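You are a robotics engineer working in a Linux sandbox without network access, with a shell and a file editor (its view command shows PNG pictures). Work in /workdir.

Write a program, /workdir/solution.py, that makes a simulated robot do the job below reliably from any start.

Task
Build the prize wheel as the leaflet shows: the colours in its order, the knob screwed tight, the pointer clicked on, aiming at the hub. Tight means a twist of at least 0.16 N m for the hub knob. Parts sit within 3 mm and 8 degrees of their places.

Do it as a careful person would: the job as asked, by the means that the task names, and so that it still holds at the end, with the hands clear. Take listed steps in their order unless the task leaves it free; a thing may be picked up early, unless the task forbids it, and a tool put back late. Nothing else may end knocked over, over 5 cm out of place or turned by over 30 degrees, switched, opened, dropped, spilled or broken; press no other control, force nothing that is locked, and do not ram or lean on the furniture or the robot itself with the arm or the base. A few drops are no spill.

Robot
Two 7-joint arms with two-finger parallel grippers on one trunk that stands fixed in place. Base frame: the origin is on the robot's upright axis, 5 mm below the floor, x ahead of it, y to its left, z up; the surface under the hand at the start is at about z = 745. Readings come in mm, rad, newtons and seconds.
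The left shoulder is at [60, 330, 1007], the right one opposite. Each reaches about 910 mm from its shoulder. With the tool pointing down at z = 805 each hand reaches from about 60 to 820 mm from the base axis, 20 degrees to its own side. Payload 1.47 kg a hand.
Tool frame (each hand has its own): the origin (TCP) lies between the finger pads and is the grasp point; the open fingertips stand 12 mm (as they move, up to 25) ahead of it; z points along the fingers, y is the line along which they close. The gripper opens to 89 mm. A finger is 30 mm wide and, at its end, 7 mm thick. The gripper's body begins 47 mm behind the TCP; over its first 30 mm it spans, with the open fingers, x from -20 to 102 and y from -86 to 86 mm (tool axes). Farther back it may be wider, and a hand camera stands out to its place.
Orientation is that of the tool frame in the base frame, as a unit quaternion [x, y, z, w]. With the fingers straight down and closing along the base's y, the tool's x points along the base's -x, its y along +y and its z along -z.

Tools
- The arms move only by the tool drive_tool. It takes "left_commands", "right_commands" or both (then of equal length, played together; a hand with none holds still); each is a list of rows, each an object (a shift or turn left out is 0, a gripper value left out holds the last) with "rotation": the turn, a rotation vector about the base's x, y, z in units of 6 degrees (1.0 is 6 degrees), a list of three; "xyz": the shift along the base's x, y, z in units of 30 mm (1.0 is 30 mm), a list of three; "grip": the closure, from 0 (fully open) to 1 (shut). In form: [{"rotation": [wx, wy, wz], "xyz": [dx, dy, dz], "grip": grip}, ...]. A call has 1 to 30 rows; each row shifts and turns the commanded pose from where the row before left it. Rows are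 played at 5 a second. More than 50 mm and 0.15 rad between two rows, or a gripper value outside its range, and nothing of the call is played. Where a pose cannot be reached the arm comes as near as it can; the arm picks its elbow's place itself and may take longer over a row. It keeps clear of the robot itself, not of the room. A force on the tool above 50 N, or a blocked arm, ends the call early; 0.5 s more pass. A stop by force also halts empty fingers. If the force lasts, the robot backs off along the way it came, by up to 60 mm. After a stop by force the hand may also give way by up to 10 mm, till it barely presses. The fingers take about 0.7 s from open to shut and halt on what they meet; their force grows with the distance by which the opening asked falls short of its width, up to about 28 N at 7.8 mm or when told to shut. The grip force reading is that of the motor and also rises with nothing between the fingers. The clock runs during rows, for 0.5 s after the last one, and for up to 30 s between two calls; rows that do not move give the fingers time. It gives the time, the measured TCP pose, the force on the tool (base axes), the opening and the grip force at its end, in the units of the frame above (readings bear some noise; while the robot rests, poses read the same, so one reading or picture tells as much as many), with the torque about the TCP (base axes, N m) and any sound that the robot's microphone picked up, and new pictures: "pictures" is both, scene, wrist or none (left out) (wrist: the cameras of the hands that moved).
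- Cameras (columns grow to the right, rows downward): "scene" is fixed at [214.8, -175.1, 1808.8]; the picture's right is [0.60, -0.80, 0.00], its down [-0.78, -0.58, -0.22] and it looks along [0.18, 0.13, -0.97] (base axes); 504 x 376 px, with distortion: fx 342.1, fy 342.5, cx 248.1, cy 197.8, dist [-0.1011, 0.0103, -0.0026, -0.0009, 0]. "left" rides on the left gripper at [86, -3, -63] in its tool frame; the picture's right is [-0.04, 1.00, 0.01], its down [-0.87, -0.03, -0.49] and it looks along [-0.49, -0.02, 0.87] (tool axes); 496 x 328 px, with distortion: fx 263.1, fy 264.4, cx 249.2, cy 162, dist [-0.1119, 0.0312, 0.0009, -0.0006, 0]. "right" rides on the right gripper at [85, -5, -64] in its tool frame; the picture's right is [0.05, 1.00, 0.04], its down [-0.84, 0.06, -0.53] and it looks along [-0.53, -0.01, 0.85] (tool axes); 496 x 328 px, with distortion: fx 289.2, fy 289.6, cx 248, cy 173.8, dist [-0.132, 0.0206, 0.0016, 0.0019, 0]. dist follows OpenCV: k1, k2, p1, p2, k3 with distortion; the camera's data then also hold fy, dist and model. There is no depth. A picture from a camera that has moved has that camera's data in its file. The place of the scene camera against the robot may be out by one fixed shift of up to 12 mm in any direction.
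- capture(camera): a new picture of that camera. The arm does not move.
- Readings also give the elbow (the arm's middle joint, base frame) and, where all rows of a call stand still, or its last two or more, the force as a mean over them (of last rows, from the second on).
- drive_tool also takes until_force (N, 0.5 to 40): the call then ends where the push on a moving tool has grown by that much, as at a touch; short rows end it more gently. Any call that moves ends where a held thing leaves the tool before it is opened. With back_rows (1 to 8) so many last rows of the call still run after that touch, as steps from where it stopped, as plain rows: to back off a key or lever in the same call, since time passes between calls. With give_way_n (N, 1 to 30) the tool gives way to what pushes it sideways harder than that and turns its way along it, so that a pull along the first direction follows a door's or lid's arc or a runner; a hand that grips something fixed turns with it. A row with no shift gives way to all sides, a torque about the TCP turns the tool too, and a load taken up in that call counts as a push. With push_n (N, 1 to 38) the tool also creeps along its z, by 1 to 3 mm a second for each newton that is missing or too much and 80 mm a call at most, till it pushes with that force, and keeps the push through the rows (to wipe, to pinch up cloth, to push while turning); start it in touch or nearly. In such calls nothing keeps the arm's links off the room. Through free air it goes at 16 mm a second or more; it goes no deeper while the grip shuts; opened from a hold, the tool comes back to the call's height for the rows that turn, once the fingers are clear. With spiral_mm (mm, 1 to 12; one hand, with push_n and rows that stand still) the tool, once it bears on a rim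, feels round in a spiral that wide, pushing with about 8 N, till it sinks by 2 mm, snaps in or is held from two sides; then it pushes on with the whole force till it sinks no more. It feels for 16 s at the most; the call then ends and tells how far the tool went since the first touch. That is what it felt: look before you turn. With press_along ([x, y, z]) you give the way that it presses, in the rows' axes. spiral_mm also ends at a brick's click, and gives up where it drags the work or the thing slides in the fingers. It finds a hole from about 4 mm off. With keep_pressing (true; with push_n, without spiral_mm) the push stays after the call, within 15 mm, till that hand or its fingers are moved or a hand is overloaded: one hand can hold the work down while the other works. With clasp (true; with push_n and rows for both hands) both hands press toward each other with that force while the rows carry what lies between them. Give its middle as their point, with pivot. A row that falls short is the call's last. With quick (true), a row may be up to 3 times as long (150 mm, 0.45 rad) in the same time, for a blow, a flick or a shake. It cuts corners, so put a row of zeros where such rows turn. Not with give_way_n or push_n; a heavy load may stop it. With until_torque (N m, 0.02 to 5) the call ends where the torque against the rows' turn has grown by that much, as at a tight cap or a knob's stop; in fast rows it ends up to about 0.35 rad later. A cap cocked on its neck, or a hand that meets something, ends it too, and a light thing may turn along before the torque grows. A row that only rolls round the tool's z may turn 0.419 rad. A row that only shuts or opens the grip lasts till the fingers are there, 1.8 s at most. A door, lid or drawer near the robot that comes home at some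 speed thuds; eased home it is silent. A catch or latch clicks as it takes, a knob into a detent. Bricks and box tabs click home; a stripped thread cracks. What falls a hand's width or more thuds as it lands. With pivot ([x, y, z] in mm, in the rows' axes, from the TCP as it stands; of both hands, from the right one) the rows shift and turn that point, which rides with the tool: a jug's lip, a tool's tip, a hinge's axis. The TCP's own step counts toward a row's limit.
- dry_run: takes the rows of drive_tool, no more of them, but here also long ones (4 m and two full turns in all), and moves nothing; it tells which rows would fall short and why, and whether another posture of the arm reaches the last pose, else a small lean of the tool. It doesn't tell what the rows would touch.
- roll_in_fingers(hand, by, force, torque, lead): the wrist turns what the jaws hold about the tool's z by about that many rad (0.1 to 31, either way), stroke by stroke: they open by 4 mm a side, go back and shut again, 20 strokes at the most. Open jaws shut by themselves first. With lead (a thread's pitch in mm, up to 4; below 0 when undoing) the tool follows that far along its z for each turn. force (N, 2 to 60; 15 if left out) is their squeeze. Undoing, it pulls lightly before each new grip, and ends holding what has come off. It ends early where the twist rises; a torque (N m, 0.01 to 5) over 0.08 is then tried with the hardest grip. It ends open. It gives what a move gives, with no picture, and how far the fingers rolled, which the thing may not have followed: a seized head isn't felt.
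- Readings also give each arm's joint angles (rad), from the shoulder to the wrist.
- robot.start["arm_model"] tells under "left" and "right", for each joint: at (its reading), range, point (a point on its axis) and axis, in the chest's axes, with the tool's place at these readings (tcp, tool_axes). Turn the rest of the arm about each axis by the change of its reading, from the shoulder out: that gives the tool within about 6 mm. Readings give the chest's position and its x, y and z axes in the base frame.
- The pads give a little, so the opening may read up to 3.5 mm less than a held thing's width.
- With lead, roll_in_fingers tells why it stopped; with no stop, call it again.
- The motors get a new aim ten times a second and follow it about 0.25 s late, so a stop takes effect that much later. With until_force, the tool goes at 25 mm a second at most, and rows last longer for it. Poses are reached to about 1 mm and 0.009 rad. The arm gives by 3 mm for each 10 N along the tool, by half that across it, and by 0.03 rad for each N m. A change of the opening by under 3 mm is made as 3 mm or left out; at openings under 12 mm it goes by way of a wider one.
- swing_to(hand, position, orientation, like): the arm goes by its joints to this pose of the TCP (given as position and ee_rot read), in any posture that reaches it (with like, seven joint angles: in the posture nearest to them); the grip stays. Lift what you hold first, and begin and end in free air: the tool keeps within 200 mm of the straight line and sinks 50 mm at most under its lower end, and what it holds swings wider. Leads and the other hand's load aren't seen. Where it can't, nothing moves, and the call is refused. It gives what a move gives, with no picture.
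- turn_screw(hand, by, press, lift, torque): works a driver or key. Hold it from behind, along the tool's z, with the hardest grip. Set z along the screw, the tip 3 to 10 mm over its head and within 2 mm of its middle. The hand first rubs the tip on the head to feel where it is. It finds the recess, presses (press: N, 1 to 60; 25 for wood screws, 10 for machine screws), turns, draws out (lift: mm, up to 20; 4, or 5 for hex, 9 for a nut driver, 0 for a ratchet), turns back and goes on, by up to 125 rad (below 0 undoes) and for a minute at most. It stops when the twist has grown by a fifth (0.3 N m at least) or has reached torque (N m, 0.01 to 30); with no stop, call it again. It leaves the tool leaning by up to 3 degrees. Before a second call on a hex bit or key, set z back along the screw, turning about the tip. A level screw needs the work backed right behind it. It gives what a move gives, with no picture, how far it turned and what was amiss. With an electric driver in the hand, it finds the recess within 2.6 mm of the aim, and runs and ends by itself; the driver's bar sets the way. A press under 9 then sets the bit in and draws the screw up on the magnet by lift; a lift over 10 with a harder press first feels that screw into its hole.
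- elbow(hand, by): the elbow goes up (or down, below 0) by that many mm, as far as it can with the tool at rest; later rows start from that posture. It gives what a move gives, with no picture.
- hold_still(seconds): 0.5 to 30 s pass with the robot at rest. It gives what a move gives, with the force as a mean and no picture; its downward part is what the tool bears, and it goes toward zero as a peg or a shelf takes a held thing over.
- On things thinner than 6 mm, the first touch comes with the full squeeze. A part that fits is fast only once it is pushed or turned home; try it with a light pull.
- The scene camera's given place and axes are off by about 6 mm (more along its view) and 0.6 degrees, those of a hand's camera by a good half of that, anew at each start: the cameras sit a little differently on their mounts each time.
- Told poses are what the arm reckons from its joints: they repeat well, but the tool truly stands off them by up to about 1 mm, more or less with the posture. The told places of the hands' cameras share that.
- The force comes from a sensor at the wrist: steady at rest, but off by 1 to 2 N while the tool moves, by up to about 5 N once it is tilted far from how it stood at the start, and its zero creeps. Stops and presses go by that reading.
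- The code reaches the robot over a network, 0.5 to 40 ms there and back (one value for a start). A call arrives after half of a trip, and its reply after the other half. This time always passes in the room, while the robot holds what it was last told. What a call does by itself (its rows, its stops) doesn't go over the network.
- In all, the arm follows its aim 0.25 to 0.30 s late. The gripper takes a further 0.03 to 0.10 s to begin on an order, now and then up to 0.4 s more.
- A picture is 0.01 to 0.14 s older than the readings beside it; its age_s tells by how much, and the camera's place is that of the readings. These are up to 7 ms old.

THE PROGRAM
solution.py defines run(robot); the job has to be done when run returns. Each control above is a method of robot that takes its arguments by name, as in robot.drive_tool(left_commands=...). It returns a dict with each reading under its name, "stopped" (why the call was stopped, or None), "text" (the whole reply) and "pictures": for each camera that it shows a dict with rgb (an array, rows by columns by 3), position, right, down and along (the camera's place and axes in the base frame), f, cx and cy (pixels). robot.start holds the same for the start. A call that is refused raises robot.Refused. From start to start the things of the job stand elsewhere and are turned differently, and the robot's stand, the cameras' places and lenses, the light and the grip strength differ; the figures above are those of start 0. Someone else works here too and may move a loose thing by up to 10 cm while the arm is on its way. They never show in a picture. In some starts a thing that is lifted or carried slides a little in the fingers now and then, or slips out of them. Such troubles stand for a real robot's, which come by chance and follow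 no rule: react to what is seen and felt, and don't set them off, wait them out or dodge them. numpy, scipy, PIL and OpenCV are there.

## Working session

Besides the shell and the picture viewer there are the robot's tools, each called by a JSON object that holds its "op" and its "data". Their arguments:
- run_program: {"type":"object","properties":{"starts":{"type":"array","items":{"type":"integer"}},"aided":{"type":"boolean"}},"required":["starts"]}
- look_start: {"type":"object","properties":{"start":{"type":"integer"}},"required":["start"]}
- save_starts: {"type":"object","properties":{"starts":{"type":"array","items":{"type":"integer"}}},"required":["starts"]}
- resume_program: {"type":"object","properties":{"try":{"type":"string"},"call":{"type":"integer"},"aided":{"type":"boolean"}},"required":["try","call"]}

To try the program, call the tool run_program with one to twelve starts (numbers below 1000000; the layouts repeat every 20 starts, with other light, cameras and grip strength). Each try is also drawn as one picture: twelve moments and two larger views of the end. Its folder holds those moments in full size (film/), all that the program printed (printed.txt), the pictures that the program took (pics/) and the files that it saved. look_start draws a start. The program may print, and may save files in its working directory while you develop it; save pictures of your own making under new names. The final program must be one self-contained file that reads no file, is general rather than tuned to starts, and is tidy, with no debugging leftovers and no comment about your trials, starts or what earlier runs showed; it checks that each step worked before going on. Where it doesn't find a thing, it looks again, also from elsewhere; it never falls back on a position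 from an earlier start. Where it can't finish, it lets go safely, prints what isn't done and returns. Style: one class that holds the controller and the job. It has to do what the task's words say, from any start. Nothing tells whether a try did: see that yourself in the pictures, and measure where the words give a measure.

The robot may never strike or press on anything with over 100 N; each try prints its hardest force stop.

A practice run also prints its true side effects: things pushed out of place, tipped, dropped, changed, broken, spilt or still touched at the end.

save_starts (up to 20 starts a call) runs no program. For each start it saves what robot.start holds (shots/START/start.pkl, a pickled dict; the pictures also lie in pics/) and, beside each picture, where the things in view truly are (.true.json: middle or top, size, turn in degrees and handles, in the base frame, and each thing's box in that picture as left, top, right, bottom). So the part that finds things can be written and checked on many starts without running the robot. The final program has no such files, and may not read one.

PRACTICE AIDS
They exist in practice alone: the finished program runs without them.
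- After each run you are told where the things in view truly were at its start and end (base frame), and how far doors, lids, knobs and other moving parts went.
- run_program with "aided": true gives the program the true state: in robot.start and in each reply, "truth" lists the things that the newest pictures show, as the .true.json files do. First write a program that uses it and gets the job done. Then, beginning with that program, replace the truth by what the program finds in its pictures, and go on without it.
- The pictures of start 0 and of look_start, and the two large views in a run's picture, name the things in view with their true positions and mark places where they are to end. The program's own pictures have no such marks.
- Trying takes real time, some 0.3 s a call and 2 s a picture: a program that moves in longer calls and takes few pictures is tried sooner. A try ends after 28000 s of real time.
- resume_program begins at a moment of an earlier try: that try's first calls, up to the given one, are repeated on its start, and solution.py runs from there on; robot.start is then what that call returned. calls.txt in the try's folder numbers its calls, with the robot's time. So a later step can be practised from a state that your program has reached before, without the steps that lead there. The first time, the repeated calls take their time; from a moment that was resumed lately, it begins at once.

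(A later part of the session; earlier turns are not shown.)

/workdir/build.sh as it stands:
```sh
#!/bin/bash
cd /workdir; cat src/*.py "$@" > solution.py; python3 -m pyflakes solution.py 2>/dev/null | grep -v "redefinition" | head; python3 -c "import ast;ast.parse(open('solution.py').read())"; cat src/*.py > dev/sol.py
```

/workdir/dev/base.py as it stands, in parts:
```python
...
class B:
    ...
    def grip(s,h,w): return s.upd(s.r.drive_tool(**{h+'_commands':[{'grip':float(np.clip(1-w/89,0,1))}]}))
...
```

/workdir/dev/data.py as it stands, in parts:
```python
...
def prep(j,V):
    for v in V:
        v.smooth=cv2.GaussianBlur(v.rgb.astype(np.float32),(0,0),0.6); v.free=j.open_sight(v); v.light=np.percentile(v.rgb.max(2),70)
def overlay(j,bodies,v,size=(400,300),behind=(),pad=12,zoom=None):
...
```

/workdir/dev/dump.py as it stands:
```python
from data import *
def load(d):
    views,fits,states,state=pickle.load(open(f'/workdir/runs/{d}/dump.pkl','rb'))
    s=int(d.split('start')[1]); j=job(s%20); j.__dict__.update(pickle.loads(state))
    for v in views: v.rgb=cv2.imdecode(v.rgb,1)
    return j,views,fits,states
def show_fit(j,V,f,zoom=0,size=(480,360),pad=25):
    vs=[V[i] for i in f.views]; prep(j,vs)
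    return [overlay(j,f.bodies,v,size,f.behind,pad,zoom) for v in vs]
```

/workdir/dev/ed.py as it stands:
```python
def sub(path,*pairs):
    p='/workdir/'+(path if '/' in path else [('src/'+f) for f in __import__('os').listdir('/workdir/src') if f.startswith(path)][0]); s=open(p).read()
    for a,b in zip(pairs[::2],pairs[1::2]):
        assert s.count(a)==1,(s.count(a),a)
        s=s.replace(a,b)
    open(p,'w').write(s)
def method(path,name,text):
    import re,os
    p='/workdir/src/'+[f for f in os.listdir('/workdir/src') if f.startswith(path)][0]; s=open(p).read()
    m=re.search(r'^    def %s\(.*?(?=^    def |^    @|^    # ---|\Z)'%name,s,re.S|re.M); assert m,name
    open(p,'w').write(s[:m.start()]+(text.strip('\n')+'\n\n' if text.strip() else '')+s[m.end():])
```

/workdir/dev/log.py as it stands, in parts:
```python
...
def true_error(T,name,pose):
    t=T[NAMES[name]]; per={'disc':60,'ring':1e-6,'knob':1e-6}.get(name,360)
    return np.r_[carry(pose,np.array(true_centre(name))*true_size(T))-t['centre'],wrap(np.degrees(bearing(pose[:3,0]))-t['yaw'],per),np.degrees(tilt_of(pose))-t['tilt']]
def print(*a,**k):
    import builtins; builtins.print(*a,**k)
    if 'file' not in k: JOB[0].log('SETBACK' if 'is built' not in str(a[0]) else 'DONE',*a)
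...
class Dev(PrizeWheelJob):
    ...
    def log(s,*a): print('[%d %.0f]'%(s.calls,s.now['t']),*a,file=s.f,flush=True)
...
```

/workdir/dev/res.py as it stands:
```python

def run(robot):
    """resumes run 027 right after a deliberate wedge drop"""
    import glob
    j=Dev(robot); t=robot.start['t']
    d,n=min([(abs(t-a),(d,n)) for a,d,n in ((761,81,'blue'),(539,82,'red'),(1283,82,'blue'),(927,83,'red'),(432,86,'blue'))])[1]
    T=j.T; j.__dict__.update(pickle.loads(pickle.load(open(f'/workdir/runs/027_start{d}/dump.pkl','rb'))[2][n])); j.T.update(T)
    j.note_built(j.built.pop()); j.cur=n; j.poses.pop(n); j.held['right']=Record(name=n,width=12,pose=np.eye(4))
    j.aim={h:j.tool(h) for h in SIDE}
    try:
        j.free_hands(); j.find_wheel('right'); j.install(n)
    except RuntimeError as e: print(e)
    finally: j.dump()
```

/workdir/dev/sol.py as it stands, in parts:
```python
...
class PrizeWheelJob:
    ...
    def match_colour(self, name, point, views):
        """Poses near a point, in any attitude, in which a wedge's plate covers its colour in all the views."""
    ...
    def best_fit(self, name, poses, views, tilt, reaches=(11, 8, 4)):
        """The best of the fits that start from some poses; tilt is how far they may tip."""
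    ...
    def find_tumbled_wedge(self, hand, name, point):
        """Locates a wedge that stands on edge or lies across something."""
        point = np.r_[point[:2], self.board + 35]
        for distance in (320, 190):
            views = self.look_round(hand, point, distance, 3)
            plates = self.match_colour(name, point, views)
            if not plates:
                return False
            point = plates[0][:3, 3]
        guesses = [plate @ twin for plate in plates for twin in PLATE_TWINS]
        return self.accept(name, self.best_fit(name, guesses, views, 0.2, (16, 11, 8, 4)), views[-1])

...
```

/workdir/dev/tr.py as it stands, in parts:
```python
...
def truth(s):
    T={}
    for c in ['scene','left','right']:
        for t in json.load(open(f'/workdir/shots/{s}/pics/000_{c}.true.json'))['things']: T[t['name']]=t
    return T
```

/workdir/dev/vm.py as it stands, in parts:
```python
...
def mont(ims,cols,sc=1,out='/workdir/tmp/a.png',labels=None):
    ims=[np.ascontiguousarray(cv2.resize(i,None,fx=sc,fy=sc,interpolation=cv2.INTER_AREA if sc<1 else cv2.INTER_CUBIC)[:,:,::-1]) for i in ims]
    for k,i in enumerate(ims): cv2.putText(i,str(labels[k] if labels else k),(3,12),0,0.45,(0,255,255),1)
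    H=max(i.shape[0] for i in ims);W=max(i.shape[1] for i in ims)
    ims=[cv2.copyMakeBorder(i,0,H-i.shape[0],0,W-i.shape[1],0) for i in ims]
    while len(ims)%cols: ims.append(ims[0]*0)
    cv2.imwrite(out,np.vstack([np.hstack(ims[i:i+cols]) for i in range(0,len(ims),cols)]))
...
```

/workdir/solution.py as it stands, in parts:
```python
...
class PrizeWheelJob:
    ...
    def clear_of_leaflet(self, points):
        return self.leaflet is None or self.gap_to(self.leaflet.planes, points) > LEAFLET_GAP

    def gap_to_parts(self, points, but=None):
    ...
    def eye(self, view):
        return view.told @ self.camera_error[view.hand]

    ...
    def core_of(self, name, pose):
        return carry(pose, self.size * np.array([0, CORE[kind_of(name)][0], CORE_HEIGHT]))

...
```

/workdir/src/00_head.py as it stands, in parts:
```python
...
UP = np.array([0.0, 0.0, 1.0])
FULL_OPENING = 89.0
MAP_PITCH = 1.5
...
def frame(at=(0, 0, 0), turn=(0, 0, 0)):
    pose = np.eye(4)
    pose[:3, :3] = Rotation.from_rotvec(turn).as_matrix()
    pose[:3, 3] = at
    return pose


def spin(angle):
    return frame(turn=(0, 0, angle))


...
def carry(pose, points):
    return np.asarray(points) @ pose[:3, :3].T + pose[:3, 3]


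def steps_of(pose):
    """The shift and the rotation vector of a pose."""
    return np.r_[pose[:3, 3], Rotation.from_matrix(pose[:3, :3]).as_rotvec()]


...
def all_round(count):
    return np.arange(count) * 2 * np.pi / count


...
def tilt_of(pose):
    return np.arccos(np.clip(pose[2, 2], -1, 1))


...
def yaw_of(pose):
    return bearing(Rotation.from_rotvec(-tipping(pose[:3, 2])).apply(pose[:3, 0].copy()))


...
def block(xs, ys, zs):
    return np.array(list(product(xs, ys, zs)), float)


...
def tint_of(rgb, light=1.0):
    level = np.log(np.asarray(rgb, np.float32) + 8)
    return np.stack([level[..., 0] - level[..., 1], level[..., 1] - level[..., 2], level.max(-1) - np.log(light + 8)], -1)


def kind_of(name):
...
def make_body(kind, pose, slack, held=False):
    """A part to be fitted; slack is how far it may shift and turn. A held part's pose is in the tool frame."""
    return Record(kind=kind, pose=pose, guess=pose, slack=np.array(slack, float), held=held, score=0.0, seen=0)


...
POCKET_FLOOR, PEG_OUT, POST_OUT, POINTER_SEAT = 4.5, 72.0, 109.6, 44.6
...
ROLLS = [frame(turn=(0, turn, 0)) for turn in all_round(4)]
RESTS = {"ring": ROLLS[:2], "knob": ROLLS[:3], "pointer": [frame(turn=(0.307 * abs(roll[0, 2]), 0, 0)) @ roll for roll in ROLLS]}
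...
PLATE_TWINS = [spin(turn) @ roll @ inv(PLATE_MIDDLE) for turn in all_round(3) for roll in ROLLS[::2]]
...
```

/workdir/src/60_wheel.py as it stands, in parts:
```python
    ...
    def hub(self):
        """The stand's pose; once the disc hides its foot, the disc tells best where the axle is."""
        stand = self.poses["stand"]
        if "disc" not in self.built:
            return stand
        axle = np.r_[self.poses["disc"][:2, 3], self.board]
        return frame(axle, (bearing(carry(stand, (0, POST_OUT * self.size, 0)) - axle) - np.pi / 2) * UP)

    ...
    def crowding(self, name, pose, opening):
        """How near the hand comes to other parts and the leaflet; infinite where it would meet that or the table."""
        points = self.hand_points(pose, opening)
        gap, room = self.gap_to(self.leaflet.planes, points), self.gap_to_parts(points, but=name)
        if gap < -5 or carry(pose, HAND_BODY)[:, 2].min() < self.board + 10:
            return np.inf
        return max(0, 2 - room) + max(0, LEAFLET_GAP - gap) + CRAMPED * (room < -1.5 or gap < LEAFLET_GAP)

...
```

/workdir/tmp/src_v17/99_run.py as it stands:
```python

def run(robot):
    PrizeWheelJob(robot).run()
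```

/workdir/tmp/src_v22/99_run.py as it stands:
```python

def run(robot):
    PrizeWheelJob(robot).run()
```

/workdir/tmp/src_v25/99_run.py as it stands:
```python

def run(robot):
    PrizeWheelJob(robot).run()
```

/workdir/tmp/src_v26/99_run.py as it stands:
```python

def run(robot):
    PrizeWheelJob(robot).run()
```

{"op": "resume_program", "data": {"try": "027_start83", "call": 484, "aided": true}}

```text
start 83: the program ran to its end; ended at 1169 s after 147 calls; force stops 0; side effects: none; picture: runs/032_start83/film.png
truly, at the start (base frame, mm): wheel stand middle [402.0, 121.0, 794.0], turned 4.0 degrees; bearing ring middle [563.0, 429.0, 764.0], turned -46.0 degrees; wheel disc middle [394.0, 348.0, 773.0], turned -63.0 degrees; blue prize wedge middle [265.0, -40.0, 769.0], turned 72.0 degrees; purple prize wedge middle [550.0, -99.0, 771.0], turned 73.0 degrees; yellow prize wedge middle [298.0, -275.0, 761.0], turned -7.0 degrees; orange prize wedge middle [603.0, -173.0, 765.0], turned -178.0 degrees; green prize wedge middle [419.0, -262.0, 766.0], turned -44.0 degrees; red prize wedge middle [411.0, -70.0, 771.0], turned -41.0 degrees; hub knob middle [526.0, 317.0, 769.0], turned 99.0 degrees; wheel pointer middle [547.0, 230.0, 767.0], turned 86.0 degrees; wheel parts board middle [427.0, 106.0, 753.0], turned -91.0 degrees; wheel leaflet middle [744.0, 176.0, 873.0], turned -94.0 degrees
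truly, at the end (base frame, mm): wheel stand middle [402.0, 121.0, 794.0], turned 4.0 degrees; bearing ring middle [404.0, 96.0, 781.0], turned -61.0 degrees; wheel disc middle [404.0, 95.0, 802.0], turned -55.0 degrees; blue prize wedge middle [400.0, 146.0, 805.0], turned 5.0 degrees; purple prize wedge middle [446.0, 124.0, 805.0], turned -55.0 degrees; yellow prize wedge middle [450.0, 74.0, 805.0], turned -115.0 degrees; orange prize wedge middle [410.0, 44.0, 805.0], turned -175.0 degrees; green prize wedge middle [363.0, 67.0, 805.0], turned 125.0 degrees; red prize wedge middle [381.0, 45.0, 820.0], turned 125.0 degrees; hub knob middle [404.0, 95.0, 830.0], turned 115.0 degrees; wheel pointer middle [547.0, 230.0, 767.0], turned 86.0 degrees; wheel parts board middle [427.0, 106.0, 753.0], turned -91.0 degrees; wheel leaflet middle [744.0, 176.0, 873.0], turned -94.0 degrees
the red lies out of reach
the red lies out of reach
the red lies out of reach
the red lies out of reach
the red lies out of reach
the red lies out of reach
the red could not be fitted
```

{"op": "resume_program", "data": {"try": "027_start82", "call": 656, "aided": true}}

```text
start 82: the program ran to its end; ended at 1316 s after 14 calls; force stops 0; side effects: prize board is still touched; picture: runs/033_start82/film.png
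truly, at the start (base frame, mm): wheel stand middle [524.0, -6.0, 797.0], turned -84.0 degrees; bearing ring middle [756.0, 190.0, 754.0], turned -177.0 degrees; wheel disc middle [495.0, 277.0, 774.0], turned 135.0 degrees; purple prize wedge middle [326.0, -160.0, 772.0], turned -62.0 degrees; red prize wedge middle [650.0, -392.0, 762.0], turned 81.0 degrees; blue prize wedge middle [506.0, -314.0, 772.0], turned -170.0 degrees; orange prize wedge middle [519.0, -156.0, 772.0], turned -61.0 degrees; green prize wedge middle [400.0, -339.0, 772.0], turned 113.0 degrees; yellow prize wedge middle [297.0, -302.0, 772.0], turned -94.0 degrees; hub knob middle [633.0, 260.0, 769.0], turned 100.0 degrees; wheel pointer middle [709.0, 205.0, 754.0], turned 23.0 degrees; wheel parts board middle [489.0, -19.0, 752.0], turned -99.0 degrees; wheel leaflet middle [765.0, -93.0, 876.0], turned -97.0 degrees
truly, at the end (base frame, mm): wheel stand middle [524.0, -6.0, 797.0], turned -84.0 degrees; wheel disc middle [495.0, -8.0, 807.0], turned 94.0 degrees; purple prize wedge middle [552.0, -4.0, 809.0], turned -86.0 degrees; red prize wedge middle [527.0, -56.0, 809.0], turned -146.0 degrees; orange prize wedge middle [519.0, -156.0, 772.0], turned -61.0 degrees; hub knob middle [495.0, -9.0, 837.0], turned -32.0 degrees; wheel pointer middle [709.0, 205.0, 754.0], turned 23.0 degrees; wheel parts board middle [489.0, -19.0, 752.0], turned -99.0 degrees; wheel leaflet middle [765.0, -93.0, 876.0], turned -97.0 degrees
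the right hand was held up (stopped in row 8 (right hand): the force on the tool changed by as much as was asked; the commanded pose now lies on the row's line, as far along as the tool got)
```

```bash
cd /workdir; grep -h -E "loose|take|SET|scan|lowered|leant" runs/03[0-3]_*/log.txt | cut -c1-130 | head -50
```

```text
[239 560] loose red f2 0.40 tilt 4 [  -9.5   -8.7  -10.4 -116.4  -25.6]
[242 568] loose red f3 0.36 tilt 0 [ -10.4   -9.2  -11.6 -116.8  -30. ]
[260 594] scan right 0
[274 621] loose red f4 0.29 tilt 0 [ -7.4  -7.7 -26.3 131.4 -30. ]
[277 630] loose red f5 0.31 tilt 16 [-10.8  -0.5  -3.9 122.4 -14. ]
[282 637] loose red f6 0.86 tilt 30 [ 0.1  0.1  0.8 -0.3  0. ]
[282 637] take red lean 0 yaw -25 w 12.9
[302 675] lowered red -0.0
[422 796] take blue lean 40 yaw -116 w 12.3
[435 828] lowered blue 0.1
[497 968] SETBACK the red lies out of reach
[520 1006] SETBACK the red lies out of reach
[543 1043] SETBACK the red lies out of reach
[566 1081] SETBACK the red lies out of reach
[589 1119] SETBACK the red lies out of reach
[612 1156] SETBACK the red lies out of reach
[616 1169] SETBACK the red could not be fitted
[644 1298] SET DOWN right [523.2 142.9 756.5]
[649 1316] SETBACK the right hand was held up (stopped in row 8 (right hand): the force on the tool changed by as much as was aske
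```

```bash
cd /workdir && sed -n 653,660p runs/027_start82/calls.txt; ./py - <<'EOF'
from dump import *
j,V,F,S=load('032_start83')
print(len(V),[(v.id,v.call) for v in V[:14]])
T=V[-1].truth; print(true_error(T,'red',j.poses['red']),np.degrees(tilt_of(j.poses['red'])))
c=np.array(T['red prize wedge']['centre'])
print([round(norm(v.told[:3,3]-c)) for v in V[:14]])
vs=V[-3:]; prep(j,vs)
pl=j.match_colour('red',c,vs)
ims=[]
for tw in PLATE_TWINS:
    b=j.best_fit('red',[p@tw for p in pl],vs,0.2,(16,11,8,4)); print('%.2f'%b.score,true_error(T,'red',b.pose))
b=make_body('wedge',j.poses['red'],[1]*6)
mont([overlay(j,[b],v,(400,330),[],25,0) for v in vs],3)
EOF
```

```text
653 1281.3 s drive_tool
654 1282.5 s drive_tool
655 1283.4 s drive_tool
656 1284.4 s drive_tool
657 1288.0 s drive_tool
658 1288.7 s drive_tool
659 1292.3 s drive_tool
660 1293.5 s drive_tool
56 [(0, 476), (1, 478), (2, 481), (3, 483), (4, 485), (5, 487), (6, 489), (7, 491), (8, 493), (9, 495), (10, 497), (11, 504), (12, 506), (13, 508)]
[ -5.18   3.12 -15.03 179.65 139.83] 159.8254069685931
[303, 197, 103, 182, 183, 317, 332, 282, 186, 188, 192, 292, 195, 182]
0.88 [ -5.16   3.12 -15.04 179.65 139.86]
0.86 [-0.    0.67  0.59 -0.38 -0.01]
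0.54 [ -9.32  -6.51 -15.41  62.67 140.92]
0.48 [  -4.38   -8.52   -0.05 -117.57   -1.56]
0.51 [-15.24   1.85 -11.62 -58.92 139.56]
0.43 [ -9.79   0.     4.12 121.89  -1.36]
```

```bash
cd /workdir && ./py - <<'EOF'
from ed import *
sub('50','''        guesses = [plate @ twin for plate in plates for twin in PLATE_TWINS]
''','''        guesses = [plate @ twin for plate in plates for twin in PLATE_TWINS if tilt_of(plate @ twin) < radians(115)]
''')
EOF
./build.sh dev/log.py dev/res.py
```

```text
(no output)
```

{"op": "resume_program", "data": {"try": "027_start83", "call": 484, "aided": true}}

```text
start 83: the program ran to its end; ended at 1002 s after 53 calls; force stops 0; side effects: none; picture: runs/034_start83/film.png
truly, at the start (base frame, mm): wheel stand middle [402.0, 121.0, 794.0], turned 4.0 degrees; bearing ring middle [563.0, 429.0, 764.0], turned -46.0 degrees; wheel disc middle [394.0, 348.0, 773.0], turned -63.0 degrees; blue prize wedge middle [265.0, -40.0, 769.0], turned 72.0 degrees; purple prize wedge middle [550.0, -99.0, 771.0], turned 73.0 degrees; yellow prize wedge middle [298.0, -275.0, 761.0], turned -7.0 degrees; orange prize wedge middle [603.0, -173.0, 765.0], turned -178.0 degrees; green prize wedge middle [419.0, -262.0, 766.0], turned -44.0 degrees; red prize wedge middle [411.0, -70.0, 771.0], turned -41.0 degrees; hub knob middle [526.0, 317.0, 769.0], turned 99.0 degrees; wheel pointer middle [547.0, 230.0, 767.0], turned 86.0 degrees; wheel parts board middle [427.0, 106.0, 753.0], turned -91.0 degrees; wheel leaflet middle [744.0, 176.0, 873.0], turned -94.0 degrees
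truly, at the end (base frame, mm): wheel stand middle [402.0, 121.0, 794.0], turned 4.0 degrees; wheel disc middle [404.0, 95.0, 802.0], turned -55.0 degrees; blue prize wedge middle [400.0, 146.0, 805.0], turned 5.0 degrees; purple prize wedge middle [446.0, 124.0, 805.0], turned -55.0 degrees; yellow prize wedge middle [450.0, 74.0, 805.0], turned -115.0 degrees; orange prize wedge middle [410.0, 44.0, 805.0], turned -175.0 degrees; green prize wedge middle [363.0, 67.0, 805.0], turned 125.0 degrees; red prize wedge middle [358.0, 117.0, 805.0], turned 65.0 degrees; hub knob middle [404.0, 95.0, 830.0], turned 115.0 degrees; wheel pointer middle [547.0, 230.0, 767.0], turned 86.0 degrees; wheel parts board middle [427.0, 106.0, 753.0], turned -91.0 degrees; wheel leaflet middle [744.0, 176.0, 873.0], turned -94.0 degrees
```

{"op": "resume_program", "data": {"try": "027_start82", "call": 655, "aided": true}}

```text
start 82: the program ran to its end; ended at 1557 s after 176 calls; force stops 0; side effects: none; picture: runs/035_start82/film.png
truly, at the start (base frame, mm): wheel stand middle [524.0, -6.0, 797.0], turned -84.0 degrees; bearing ring middle [756.0, 190.0, 754.0], turned -177.0 degrees; wheel disc middle [495.0, 277.0, 774.0], turned 135.0 degrees; purple prize wedge middle [326.0, -160.0, 772.0], turned -62.0 degrees; red prize wedge middle [650.0, -392.0, 762.0], turned 81.0 degrees; blue prize wedge middle [506.0, -314.0, 772.0], turned -170.0 degrees; orange prize wedge middle [519.0, -156.0, 772.0], turned -61.0 degrees; green prize wedge middle [400.0, -339.0, 772.0], turned 113.0 degrees; yellow prize wedge middle [297.0, -302.0, 772.0], turned -94.0 degrees; hub knob middle [633.0, 260.0, 769.0], turned 100.0 degrees; wheel pointer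 middle [709.0, 205.0, 754.0], turned 23.0 degrees; wheel parts board middle [489.0, -19.0, 752.0], turned -99.0 degrees; wheel leaflet middle [765.0, -93.0, 876.0], turned -97.0 degrees
truly, at the end (base frame, mm): wheel stand middle [524.0, -6.0, 797.0], turned -84.0 degrees; wheel disc middle [495.0, -8.0, 807.0], turned 94.0 degrees; purple prize wedge middle [552.0, -4.0, 809.0], turned -86.0 degrees; red prize wedge middle [527.0, -56.0, 809.0], turned -146.0 degrees; blue prize wedge middle [485.0, -141.0, 789.0], turned -152.0 degrees; orange prize wedge middle [519.0, -156.0, 772.0], turned -61.0 degrees; green prize wedge middle [400.0, -339.0, 772.0], turned 113.0 degrees; yellow prize wedge middle [297.0, -302.0, 772.0], turned -94.0 degrees; hub knob middle [495.0, -9.0, 837.0], turned -32.0 degrees; wheel pointer middle [709.0, 205.0, 754.0], turned 23.0 degrees; wheel parts board middle [489.0, -19.0, 752.0], turned -99.0 degrees; wheel leaflet middle [765.0, -93.0, 876.0], turned -97.0 degrees
the blue lies out of reach
the blue lies out of reach
the blue lies out of reach
the blue lies out of reach
the blue lies out of reach
the blue lies out of reach
the blue could not be fitted
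```

```bash
cd /workdir && grep -h -E "loose|take|SET|scan|lowered|leant" runs/03[45]_*/log.txt | cut -c1-130 | head -40
```

```text
[497 967] take red lean 0 yaw -24 w 11.6
[516 995] lowered red -0.2
[671 1335] SETBACK the blue lies out of reach
[697 1374] SETBACK the blue lies out of reach
[709 1397] loose blue f6 0.29 tilt 17 [ -6.8   3.6  21.8 118.4 -93.2]
[712 1404] loose blue f7 0.20 tilt 0 [  -7.     2.6   19.4  121.6 -110. ]
[729 1426] SETBACK the blue lies out of reach
[755 1465] SETBACK the blue lies out of reach
[781 1504] SETBACK the blue lies out of reach
[807 1544] SETBACK the blue lies out of reach
[811 1557] SETBACK the blue could not be fitted
```

```bash
cd /workdir && printf '\n\ndef run(robot):\n    PrizeWheelJob(robot).run()\n' > src/99_run.py && ./build.sh && awk 'length>120{print FILENAME":"FNR": "length": "$0}' src/*.py; python - <<'EOF'
import ast,re,collections
s=open('/workdir/solution.py').read(); t=ast.parse(s)
cnt=collections.Counter(re.findall(r'[A-Za-z_]\w*',s))
for n in ast.walk(t):
    if isinstance(n,ast.FunctionDef):
        if cnt[n.name]<2: print('unused fn',n.name)
        st={x.id for x in ast.walk(n) if isinstance(x,ast.Name) and isinstance(x.ctx,ast.Store)}|{a.arg for a in n.args.args}
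        ld={x.id for x in ast.walk(n) if isinstance(x,ast.Name) and isinstance(x.ctx,ast.Load)}
        if st-ld-{'_'}: print(n.name,st-ld-{'_'})
    if isinstance(n,ast.Name) and isinstance(n.ctx,ast.Store) and cnt[n.id]<2: print('unused',n.id)
    if isinstance(n,ast.keyword) and n.arg and cnt[n.arg]<2: print('kw',n.arg)
EOF
./py - <<'EOF'
from dump import *
for s in (65,73,74,75,76,77,78,79):
    j,V,F,S=load('026_start%d'%s)
    c=pickle.loads(S[j.order[0]])['calls']
    ys=[(v.truth['hub knob']['yaw']-v.truth['wheel stand']['yaw']) for v in V if v.call>=c]
    print(s,ys[0],min(ys),max(ys),ys[-1])
EOF
grep -h roll_in runs/026_start7[45]/log.txt | cut -c1-420
```

```text
src/00_head.py:134: 122:     return np.stack([level[..., 0] - level[..., 1], level[..., 1] - level[..., 2], level.max(-1) - np.log(light + 8)], -1)
src/00_head.py:220: 129: RESTS = {"ring": ROLLS[:2], "knob": ROLLS[:3], "pointer": [frame(turn=(0.307 * abs(roll[0, 2]), 0, 0)) @ roll for roll in ROLLS]}
src/10_move.py:77: 121:             if norm(carry(miss, (0, 0, 22))[:2]) < within and abs(miss[2, 3]) < 1.5 and norm(steps_of(miss)[3:]) < 0.009:
src/50_look.py:19: 121:             if self.clear_of_leaflet(points) and self.gap_to_parts(points) > 14 and points[:, 2].min() > self.board + 25:
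src/50_look.py:128: 134:         level = self.best_fit(name, [middle @ rest @ frame(-self.core_of(name, np.eye(4))) for rest in rests], views, 1e-4, (7, 6, 4))
src/50_look.py:137: 128:         length, angle = max((np.histogram((about * turn).real, np.arange(15, 43, 3), weights=(edges * turn ** 2).real)[0].max(),
src/60_wheel.py:16: 130:             return [frame(carry(self.poses["stand"], self.size * np.array([0, POST_OUT, POINTER_SEAT])), yaw_of(self.hub()) * UP)]
src/60_wheel.py:135: 126:             cost += sum(self.crowding(name, pose @ grip.pose, grip.width + 14) for pose in (self.poses[name], targets[index]))
src/60_wheel.py:212: 121:         spots = carry(beside, [(x, side * y, 0) for x in (10, -30, 50) for y in range(135, 280, 20) for side in (1, -1)])
src/60_wheel.py:315: 130:         part = make_body(kind, slid.pose if slid.score > stayed.score + (-0.05 if moved else 0.1) else held.pose, firm, held=True)
unused fn __init__
kw borderMode
kw until_torque
kw maximize
kw spiral_mm
kw press_along
kw lead
kw orientation
kw L2gradient
kw keepdims
65 245.0 245.0 245.0 245.0
73 195.0 195.0 195.0 195.0
74 83.0 83.0 84.0 84.0
75 82.0 81.0 82.0 81.0
76 -109.0 -110.0 -109.0 -110.0
77 11.0 10.0 11.0 10.0
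78 61.0 61.0 62.0 62.0
79 212.0 212.0 212.0 212.0
[141 225]     roll_in_fingers left {'hand': 'left', 'by': 25, 'force': 25, 'torque': 0.21, 'lead': 1.25} [461.6, -30.9, 845.8] F [0.5, 0.9, 0.5] M -0.01 w 44.8 ['fingers rolled: 17.977', 'strokes: 7']
[142 289]     roll_in_fingers left {'hand': 'left', 'by': 25, 'force': 25, 'torque': 0.21, 'lead': 1.25} [461.6, -30.7, 843.0] F [-0.3, 1.1, 0.5] M -0.01 w 44.8 ['fingers rolled: 15.708', 'strokes: 6']
[143 353]     roll_in_fingers left {'hand': 'left', 'by': 25, 'force': 25, 'torque': 0.21, 'lead': 1.25} [461.7, -30.8, 842.6] F [0.2, 0.8, 0.4] M -0.01 w 44.8 ['fingers rolled: 0.698', 'strokes: 2', 'stopped: the twist at the wrist rose to the torque asked for']
[140 252]     roll_in_fingers left {'hand': 'left', 'by': 25, 'force': 25, 'torque': 0.21, 'lead': 1.25} [452.3, 159.2, 846.5] F [-0.3, -0.1, 0.2] M 0.0 w 44.4 ['fingers rolled: 17.977', 'strokes: 7']
[141 314]     roll_in_fingers left {'hand': 'left', 'by': 25, 'force': 25, 'torque': 0.21, 'lead': 1.25} [452.4, 159.0, 843.4] F [-0.3, -0.1, 0.4] M 0.01 w 44.4 ['fingers rolled: 15.708', 'strokes: 6']
[142 375]     roll_in_fingers left {'hand': 'left', 'by': 25, 'force': 25, 'torque': 0.21, 'lead': 1.25} [452.8, 159.1, 843.2] F [-0.5, -0.2, 0.4] M 0.0 w 44.4 ['fingers rolled: 1.92', 'strokes: 3', 'stopped: the twist at the wrist rose to the torque asked for']
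```

```bash
cd /workdir && ./py - <<'EOF'
from ed import *
sub('00','''    level = np.log(np.asarray(rgb, np.float32) + 8)
    return np.stack([level[..., 0] - level[..., 1], level[..., 1] - level[..., 2], level.max(-1) - np.log(light + 8)], -1)
''','''    level = np.log(np.asarray(rgb, np.float32) + 8)
    red, green, blue = np.moveaxis(level, -1, 0)
    return np.stack([red - green, green - blue, level.max(-1) - np.log(light + 8)], -1)
''','''"knob": ROLLS[:3], "pointer": [frame''','''"knob": ROLLS[:3],
         "pointer": [frame''')
sub('10','''            if norm(carry(miss, (0, 0, 22))[:2]) < within and abs(miss[2, 3]) < 1.5 and norm(steps_of(miss)[3:]) < 0.009:
''','''            aside, turn = norm(carry(miss, (0, 0, 22))[:2]), norm(steps_of(miss)[3:])
            if aside < within and abs(miss[2, 3]) < 1.5 and turn < 0.009:
''')
sub('50','''            if self.clear_of_leaflet(points) and self.gap_to_parts(points) > 14 and points[:, 2].min() > self.board + 25:
''','''            above_table = points[:, 2].min() > self.board + 25
            if above_table and self.clear_of_leaflet(points) and self.gap_to_parts(points) > 14:
''','''        level = self.best_fit(name, [middle @ rest @ frame(-self.core_of(name, np.eye(4))) for rest in rests], views, 1e-4, (7, 6, 4))
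''','''        guesses = [middle @ rest @ frame(-self.core_of(name, np.eye(4))) for rest in rests]
        level = self.best_fit(name, guesses, views, 1e-4, (7, 6, 4))
''','''        length, angle = max((np.histogram((about * turn).real, np.arange(15, 43, 3), weights=(edges * turn ** 2).real)[0].max(),
                             -np.angle(turn)) for turn in np.exp(1j * all_round(90)))
        beside = name in RESTS and self.core_of(name, self.poses[name])[2] < self.board + 3 and length * MAP_PITCH > 55
        self.ledge = spin(angle)[:3, 0] * beside
''','''
        def edge_length(angle):
            turn = np.exp(-1j * angle)
            lines, _ = np.histogram((about * turn).real, np.arange(15, 43, 3), weights=(edges * turn ** 2).real)
            return lines.max() * MAP_PITCH

        angle = max(all_round(90), key=edge_length)
        low = name in RESTS and self.core_of(name, self.poses[name])[2] < self.board + 3
        self.ledge = spin(angle)[:3, 0] * (low and edge_length(angle) > 55)
''')
sub('60','''            return [frame(carry(self.poses["stand"], self.size * np.array([0, POST_OUT, POINTER_SEAT])), yaw_of(self.hub()) * UP)]
''','''            pin = carry(self.poses["stand"], self.size * np.array([0, POST_OUT, POINTER_SEAT]))
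            return [frame(pin, yaw_of(self.hub()) * UP)]
''','''            cost += sum(self.crowding(name, pose @ grip.pose, grip.width + 14) for pose in (self.poses[name], targets[index]))
''','''            for pose in (self.poses[name], targets[index]):
                cost += self.crowding(name, pose @ grip.pose, grip.width + 14)
''','''        spots = carry(beside, [(x, side * y, 0) for x in (10, -30, 50) for y in range(135, 280, 20) for side in (1, -1)])
''','''        spots = carry(beside, block((10, -30, 50), np.outer(range(135, 280, 20), (1, -1)).ravel(), [0]))
''','''        part = make_body(kind, slid.pose if slid.score > stayed.score + (-0.05 if moved else 0.1) else held.pose, firm, held=True)
''','''        has_slid = slid.score > stayed.score + (-0.05 if moved else 0.1)
        part = make_body(kind, slid.pose if has_slid else held.pose, firm, held=True)
''')
EOF
sed -i 's/\.width + 14/.width + PLAY/g' src/60_wheel.py && sed -i 's/^FULL_OPENING = 89.0$/FULL_OPENING, PLAY = 89.0, 14.0/' src/00_head.py && ./build.sh && awk 'length>120{print FILENAME":"FNR": "length": "$0}' src/*.py; tail -22 solution.py; grep -c PLAY solution.py; cp -r src tmp/src_v36; ./build.sh dev/log.py
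```

```text
    def run(self):
        try:
            for hand in SIDE:
                self.capture(hand)
                self.unwind(hand)
            self.survey()
            for name in ["ring", "disc", "knob", *self.order, "pointer"]:
                self.install(name)
            self.check_colours()
            print("the wheel is built:", ", ".join(self.order))
        except (RuntimeError, self.robot.Refused) as trouble:
            print(f"{trouble}; not fitted:", ", ".join(name for name in TINTS if name not in self.built) or "nothing")
        for hand in SIDE:
            if hand in self.held:
                self.move(hand, raised(self.aim[hand], self.board - self.aim[hand][2, 3]), step=8, until_force=4)
                self.release(hand)
            self.park(hand)


def run(robot):
    PrizeWheelJob(robot).run()
5
```

{"op": "run_program", "data": {"starts": [85,87,88,89,90,91,92,93], "aided": true}}

```text
start 85: the program ran to its end; ended at 900 s after 459 calls; force stops 0; side effects: none; picture: runs/036_start85/film.png
truly, at the start (base frame, mm): wheel stand middle [462.0, 47.0, 791.0], turned -100.0 degrees; bearing ring middle [705.0, 223.0, 750.0], turned -133.0 degrees; wheel disc middle [400.0, 274.0, 770.0], turned -94.0 degrees; purple prize wedge middle [301.0, -97.0, 767.0], turned -132.0 degrees; red prize wedge middle [517.0, -122.0, 767.0], turned 178.0 degrees; blue prize wedge middle [303.0, -271.0, 767.0], turned -57.0 degrees; orange prize wedge middle [555.0, -323.0, 766.0], turned 169.0 degrees; green prize wedge middle [422.0, -302.0, 767.0], turned 38.0 degrees; yellow prize wedge middle [421.0, -172.0, 767.0], turned -38.0 degrees; hub knob middle [565.0, 337.0, 765.0], turned 67.0 degrees; wheel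 pointer middle [632.0, 238.0, 750.0], turned 100.0 degrees; wheel parts board middle [445.0, 37.0, 749.0], turned -97.0 degrees; wheel leaflet middle [767.0, -44.0, 870.0], turned -85.0 degrees
truly, at the end (base frame, mm): wheel stand middle [463.0, 47.0, 791.0], turned -101.0 degrees; wheel disc middle [436.0, 52.0, 800.0], turned -99.0 degrees; purple prize wedge middle [488.0, 44.0, 802.0], turned -99.0 degrees; red prize wedge middle [454.0, 4.0, 802.0], turned -159.0 degrees; blue prize wedge middle [403.0, 12.0, 802.0], turned 140.0 degrees; orange prize wedge middle [385.0, 61.0, 802.0], turned 80.0 degrees; green prize wedge middle [419.0, 101.0, 802.0], turned 20.0 degrees; yellow prize wedge middle [470.0, 92.0, 802.0], turned -40.0 degrees; hub knob middle [436.0, 52.0, 827.0], turned 90.0 degrees; wheel pointer middle [535.0, 34.0, 809.0], turned -101.0 degrees
the fingers shut to 0.0 mm, which is not the disc
the right hand was held up (stopped in row 4 (right hand): the held thing left the tool; the commanded pose is now the measured one)
the wheel is built: purple, red, blue, orange, green, yellow

start 87: the program ran to its end; ended at 1014 s after 633 calls; force stops 0; side effects: none; picture: runs/036_start87/film.png
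truly, at the start (base frame, mm): wheel stand middle [604.0, 20.0, 794.0], turned -112.0 degrees; bearing ring middle [779.0, 392.0, 755.0], turned 156.0 degrees; wheel disc middle [555.0, 228.0, 774.0], turned 177.0 degrees; purple prize wedge middle [549.0, -122.0, 772.0], turned -109.0 degrees; yellow prize wedge middle [368.0, -303.0, 766.0], turned -91.0 degrees; blue prize wedge middle [406.0, -56.0, 767.0], turned -150.0 degrees; orange prize wedge middle [684.0, -260.0, 772.0], turned -60.0 degrees; green prize wedge middle [519.0, -341.0, 762.0], turned 74.0 degrees; red prize wedge middle [673.0, -156.0, 772.0], turned 137.0 degrees; hub knob middle [731.0, 267.0, 770.0], turned -66.0 degrees; wheel pointer middle [730.0, 176.0, 768.0], turned -120.0 degrees; wheel parts board middle [599.0, 30.0, 754.0], turned -101.0 degrees
truly, at the end (base frame, mm): wheel stand middle [611.0, 19.0, 794.0], turned -116.0 degrees; wheel disc middle [588.0, 30.0, 802.0], turned -176.0 degrees; purple prize wedge middle [633.0, 9.0, 805.0], turned -116.0 degrees; yellow prize wedge middle [592.0, -19.0, 805.0], turned -176.0 degrees; blue prize wedge middle [547.0, 3.0, 805.0], turned 124.0 degrees; orange prize wedge middle [544.0, 52.0, 805.0], turned 64.0 degrees; green prize wedge middle [585.0, 79.0, 805.0], turned 3.0 degrees; red prize wedge middle [630.0, 58.0, 805.0], turned -56.0 degrees; hub knob middle [588.0, 31.0, 829.0], turned -102.0 degrees; wheel pointer middle [674.0, -12.0, 812.0], turned -118.0 degrees
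the pointer did not click
the pointer did not click
the pointer did not click
the pointer did not click
the pointer did not click
the pointer did not click
the pointer could not be fitted; not fitted: pointer

start 88: the program ran to its end; ended at 717 s after 370 calls; force stops 0; side effects: none; picture: runs/036_start88/film.png
truly, at the start (base frame, mm): wheel stand middle [432.0, -139.0, 797.0], turned 62.0 degrees; bearing ring middle [827.0, 70.0, 755.0], turned 10.0 degrees; wheel disc middle [523.0, 139.0, 775.0], turned -112.0 degrees; purple prize wedge middle [473.0, -439.0, 772.0], turned -96.0 degrees; red prize wedge middle [594.0, -360.0, 772.0], turned 109.0 degrees; yellow prize wedge middle [350.0, -463.0, 772.0], turned 2.0 degrees; orange prize wedge middle [637.0, -483.0, 770.0], turned 34.0 degrees; green prize wedge middle [510.0, -311.0, 772.0], turned -93.0 degrees; blue prize wedge middle [389.0, -319.0, 772.0], turned -86.0 degrees; hub knob middle [727.0, 132.0, 770.0], turned -165.0 degrees; wheel pointer middle [709.0, 22.0, 768.0], turned 78.0 degrees; wheel parts board middle [545.0, -148.0, 753.0], turned -102.0 degrees
truly, at the end (base frame, mm): wheel stand middle [432.0, -139.0, 797.0], turned 62.0 degrees; wheel disc middle [457.0, -152.0, 806.0], turned -118.0 degrees; purple prize wedge middle [409.0, -126.0, 809.0], turned 62.0 degrees; red prize wedge middle [455.0, -96.0, 809.0], turned 2.0 degrees; yellow prize wedge middle [504.0, -123.0, 809.0], turned -58.0 degrees; orange prize wedge middle [506.0, -177.0, 809.0], turned -118.0 degrees; green prize wedge middle [459.0, -207.0, 809.0], turned -177.0 degrees; blue prize wedge middle [410.0, -181.0, 809.0], turned 122.0 degrees; hub knob middle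 [457.0, -152.0, 836.0], turned -48.0 degrees; wheel pointer middle [363.0, -103.0, 816.0], turned 62.0 degrees; wheel parts board middle [545.0, -148.0, 753.0], turned -102.0 degrees
the wheel is built: purple, red, yellow, orange, green, blue

start 89: the program ran to its end; ended at 806 s after 394 calls; force stops 0; side effects: none; picture: runs/036_start89/film.png
truly, at the start (base frame, mm): wheel stand middle [557.0, 79.0, 787.0], turned -72.0 degrees; bearing ring middle [613.0, 457.0, 749.0], turned 136.0 degrees; wheel disc middle [398.0, 295.0, 764.0], turned 27.0 degrees; red prize wedge middle [770.0, -177.0, 755.0], turned 28.0 degrees; yellow prize wedge middle [539.0, -220.0, 762.0], turned -46.0 degrees; purple prize wedge middle [666.0, -217.0, 762.0], turned -59.0 degrees; orange prize wedge middle [564.0, -52.0, 762.0], turned 163.0 degrees; green prize wedge middle [456.0, -282.0, 762.0], turned -156.0 degrees; blue prize wedge middle [384.0, -123.0, 758.0], turned -63.0 degrees; hub knob middle [602.0, 343.0, 759.0], turned -175.0 degrees; wheel pointer middle [600.0, 238.0, 757.0], turned -138.0 degrees; wheel parts board middle [519.0, 80.0, 742.0], turned -79.0 degrees
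truly, at the end (base frame, mm): wheel stand middle [557.0, 79.0, 787.0], turned -72.0 degrees; wheel disc middle [530.0, 70.0, 796.0], turned 47.0 degrees; red prize wedge middle [583.0, 87.0, 798.0], turned -73.0 degrees; yellow prize wedge middle [571.0, 32.0, 798.0], turned -133.0 degrees; purple prize wedge middle [518.0, 16.0, 798.0], turned 167.0 degrees; orange prize wedge middle [478.0, 54.0, 798.0], turned 107.0 degrees; green prize wedge middle [490.0, 108.0, 798.0], turned 46.0 degrees; blue prize wedge middle [543.0, 125.0, 798.0], turned -13.0 degrees; hub knob middle [530.0, 71.0, 825.0], turned 162.0 degrees; wheel pointer middle [632.0, 104.0, 806.0], turned -71.0 degrees
the wheel is built: red, yellow, purple, orange, green, blue

start 90: the program ran to its end; ended at 734 s after 375 calls; force stops 0; side effects: none; picture: runs/036_start90/film.png
truly, at the start (base frame, mm): wheel stand middle [451.0, 124.0, 777.0], turned -68.0 degrees; bearing ring middle [715.0, 427.0, 738.0], turned 144.0 degrees; wheel disc middle [373.0, 429.0, 757.0], turned 58.0 degrees; purple prize wedge middle [667.0, -129.0, 755.0], turned -24.0 degrees; yellow prize wedge middle [448.0, -140.0, 755.0], turned -47.0 degrees; blue prize wedge middle [373.0, -54.0, 752.0], turned -161.0 degrees; orange prize wedge middle [658.0, -23.0, 755.0], turned -95.0 degrees; green prize wedge middle [553.0, -158.0, 755.0], turned -32.0 degrees; red prize wedge middle [516.0, -37.0, 755.0], turned -167.0 degrees; hub knob middle [593.0, 496.0, 743.0], turned 118.0 degrees; wheel pointer middle [607.0, 361.0, 744.0], turned -49.0 degrees; wheel parts board middle [497.0, 146.0, 738.0], turned -78.0 degrees
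truly, at the end (base frame, mm): wheel stand middle [451.0, 124.0, 777.0], turned -69.0 degrees; wheel disc middle [428.0, 114.0, 785.0], turned 51.0 degrees; purple prize wedge middle [473.0, 132.0, 787.0], turned -69.0 degrees; yellow prize wedge middle [466.0, 84.0, 787.0], turned -129.0 degrees; blue prize wedge middle [421.0, 67.0, 787.0], turned 171.0 degrees; orange prize wedge middle [383.0, 97.0, 787.0], turned 112.0 degrees; green prize wedge middle [390.0, 145.0, 787.0], turned 51.0 degrees; red prize wedge middle [435.0, 163.0, 787.0], turned -9.0 degrees; hub knob middle [427.0, 115.0, 811.0], turned -152.0 degrees; wheel pointer middle [515.0, 148.0, 793.0], turned -68.0 degrees; wheel parts board middle [497.0, 146.0, 738.0], turned -78.0 degrees
the wheel is built: purple, yellow, blue, orange, green, red

start 91: the program ran to its end; ended at 739 s after 372 calls; force stops 0; side effects: none; picture: runs/036_start91/film.png
truly, at the start (base frame, mm): wheel stand middle [586.0, 68.0, 786.0], turned -90.0 degrees; bearing ring middle [785.0, 281.0, 746.0], turned -91.0 degrees; wheel disc middle [514.0, 366.0, 765.0], turned 24.0 degrees; purple prize wedge middle [651.0, -101.0, 762.0], turned 40.0 degrees; red prize wedge middle [485.0, -224.0, 762.0], turned -63.0 degrees; yellow prize wedge middle [406.0, -201.0, 762.0], turned -34.0 degrees; orange prize wedge middle [590.0, -314.0, 753.0], turned -127.0 degrees; green prize wedge middle [534.0, -117.0, 762.0], turned 123.0 degrees; blue prize wedge middle [437.0, -95.0, 762.0], turned -109.0 degrees; hub knob middle [701.0, 358.0, 760.0], turned 63.0 degrees; wheel pointer middle [633.0, 188.0, 758.0], turned -44.0 degrees; wheel parts board middle [570.0, 78.0, 745.0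], turned -102.0 degrees
truly, at the end (base frame, mm): wheel stand middle [586.0, 68.0, 786.0], turned -90.0 degrees; wheel disc middle [560.0, 69.0, 794.0], turned 31.0 degrees; purple prize wedge middle [612.0, 70.0, 797.0], turned -90.0 degrees; red prize wedge middle [587.0, 24.0, 797.0], turned -149.0 degrees; yellow prize wedge middle [535.0, 24.0, 797.0], turned 151.0 degrees; orange prize wedge middle [508.0, 68.0, 797.0], turned 91.0 degrees; green prize wedge middle [534.0, 113.0, 797.0], turned 31.0 degrees; blue prize wedge middle [585.0, 113.0, 797.0], turned -29.0 degrees; hub knob middle [560.0, 69.0, 822.0], turned 44.0 degrees; wheel pointer middle [660.0, 68.0, 803.0], turned -90.0 degrees
the wheel is built: purple, red, yellow, orange, green, blue

start 92: the program ran to its end; ended at 755 s after 404 calls; force stops 0; side effects: none; picture: runs/036_start92/film.png
truly, at the start (base frame, mm): wheel stand middle [483.0, 58.0, 781.0], turned -3.0 degrees; bearing ring middle [659.0, 445.0, 740.0], turned -27.0 degrees; wheel disc middle [430.0, 310.0, 760.0], turned 60.0 degrees; red prize wedge middle [344.0, -70.0, 757.0], turned -103.0 degrees; yellow prize wedge middle [373.0, -281.0, 757.0], turned -86.0 degrees; purple prize wedge middle [570.0, -264.0, 757.0], turned -100.0 degrees; orange prize wedge middle [486.0, -105.0, 757.0], turned 175.0 degrees; green prize wedge middle [474.0, -238.0, 757.0], turned -85.0 degrees; blue prize wedge middle [574.0, -102.0, 757.0], turned -118.0 degrees; hub knob middle [646.0, 335.0, 749.0], turned 58.0 degrees; wheel pointer middle [569.0, 243.0, 752.0], turned -107.0 degrees; wheel parts board middle [484.0, 62.0, 738.0], turned -91.0 degrees
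truly, at the end (base frame, mm): wheel stand middle [483.0, 58.0, 781.0], turned -3.0 degrees; wheel disc middle [481.0, 31.0, 790.0], turned 56.0 degrees; red prize wedge middle [485.0, 83.0, 792.0], turned -5.0 degrees; yellow prize wedge middle [530.0, 54.0, 792.0], turned -65.0 degrees; purple prize wedge middle [525.0, 1.0, 792.0], turned -124.0 degrees; orange prize wedge middle [477.0, -22.0, 792.0], turned 176.0 degrees; green prize wedge middle [434.0, 8.0, 792.0], turned 115.0 degrees; blue prize wedge middle [438.0, 61.0, 792.0], turned 56.0 degrees; hub knob middle [482.0, 31.0, 818.0], turned -19.0 degrees; wheel pointer middle [488.0, 133.0, 799.0], turned -2.0 degrees
the fingers shut to 0.0 mm, which is not the ring
the wheel is built: red, yellow, purple, orange, green, blue

start 93: the program ran to its end; ended at 782 s after 360 calls; force stops 0; side effects: none; picture: runs/036_start93/film.png
truly, at the start (base frame, mm): wheel stand middle [526.0, 9.0, 786.0], turned -106.0 degrees; bearing ring middle [671.0, 345.0, 754.0], turned -79.0 degrees; wheel disc middle [469.0, 300.0, 764.0], turned -160.0 degrees; purple prize wedge middle [602.0, -183.0, 762.0], turned 138.0 degrees; yellow prize wedge middle [298.0, -250.0, 758.0], turned 176.0 degrees; blue prize wedge middle [318.0, -80.0, 757.0], turned -143.0 degrees; orange prize wedge middle [635.0, -321.0, 757.0], turned 1.0 degrees; green prize wedge middle [484.0, -174.0, 762.0], turned -82.0 degrees; red prize wedge middle [449.0, -272.0, 762.0], turned -85.0 degrees; hub knob middle [735.0, 277.0, 749.0], turned 21.0 degrees; wheel pointer middle [663.0, 190.0, 757.0], turned 60.0 degrees; wheel parts board middle [511.0, 33.0, 743.0], turned -99.0 degrees
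truly, at the end (base frame, mm): wheel stand middle [525.0, 9.0, 786.0], turned -106.0 degrees; wheel disc middle [499.0, 17.0, 795.0], turned -167.0 degrees; purple prize wedge middle [550.0, 1.0, 798.0], turned -107.0 degrees; yellow prize wedge middle [511.0, -36.0, 798.0], turned -167.0 degrees; blue prize wedge middle [294.0, -201.0, 747.0], turned 134.0 degrees; orange prize wedge middle [635.0, -322.0, 757.0], turned 1.0 degrees; green prize wedge middle [484.0, -174.0, 762.0], turned -82.0 degrees; red prize wedge middle [449.0, -272.0, 762.0], turned -85.0 degrees; hub knob middle [499.0, 17.0, 824.0], turned 82.0 degrees; wheel pointer middle [663.0, 190.0, 757.0], turned 60.0 degrees
the right hand was held up (stopped in row 6 (right hand): the held thing left the tool; the commanded pose is now the measured one)
the fingers shut to 0.0 mm, which is not the blue
the fingers shut to 0.0 mm, which is not the blue
the fingers shut to 0.0 mm, which is not the blue
the fingers shut to 0.0 mm, which is not the blue
the fingers shut to 0.0 mm, which is not the blue
the blue could not be fitted; not fitted: red, orange, green, blue, pointer
```

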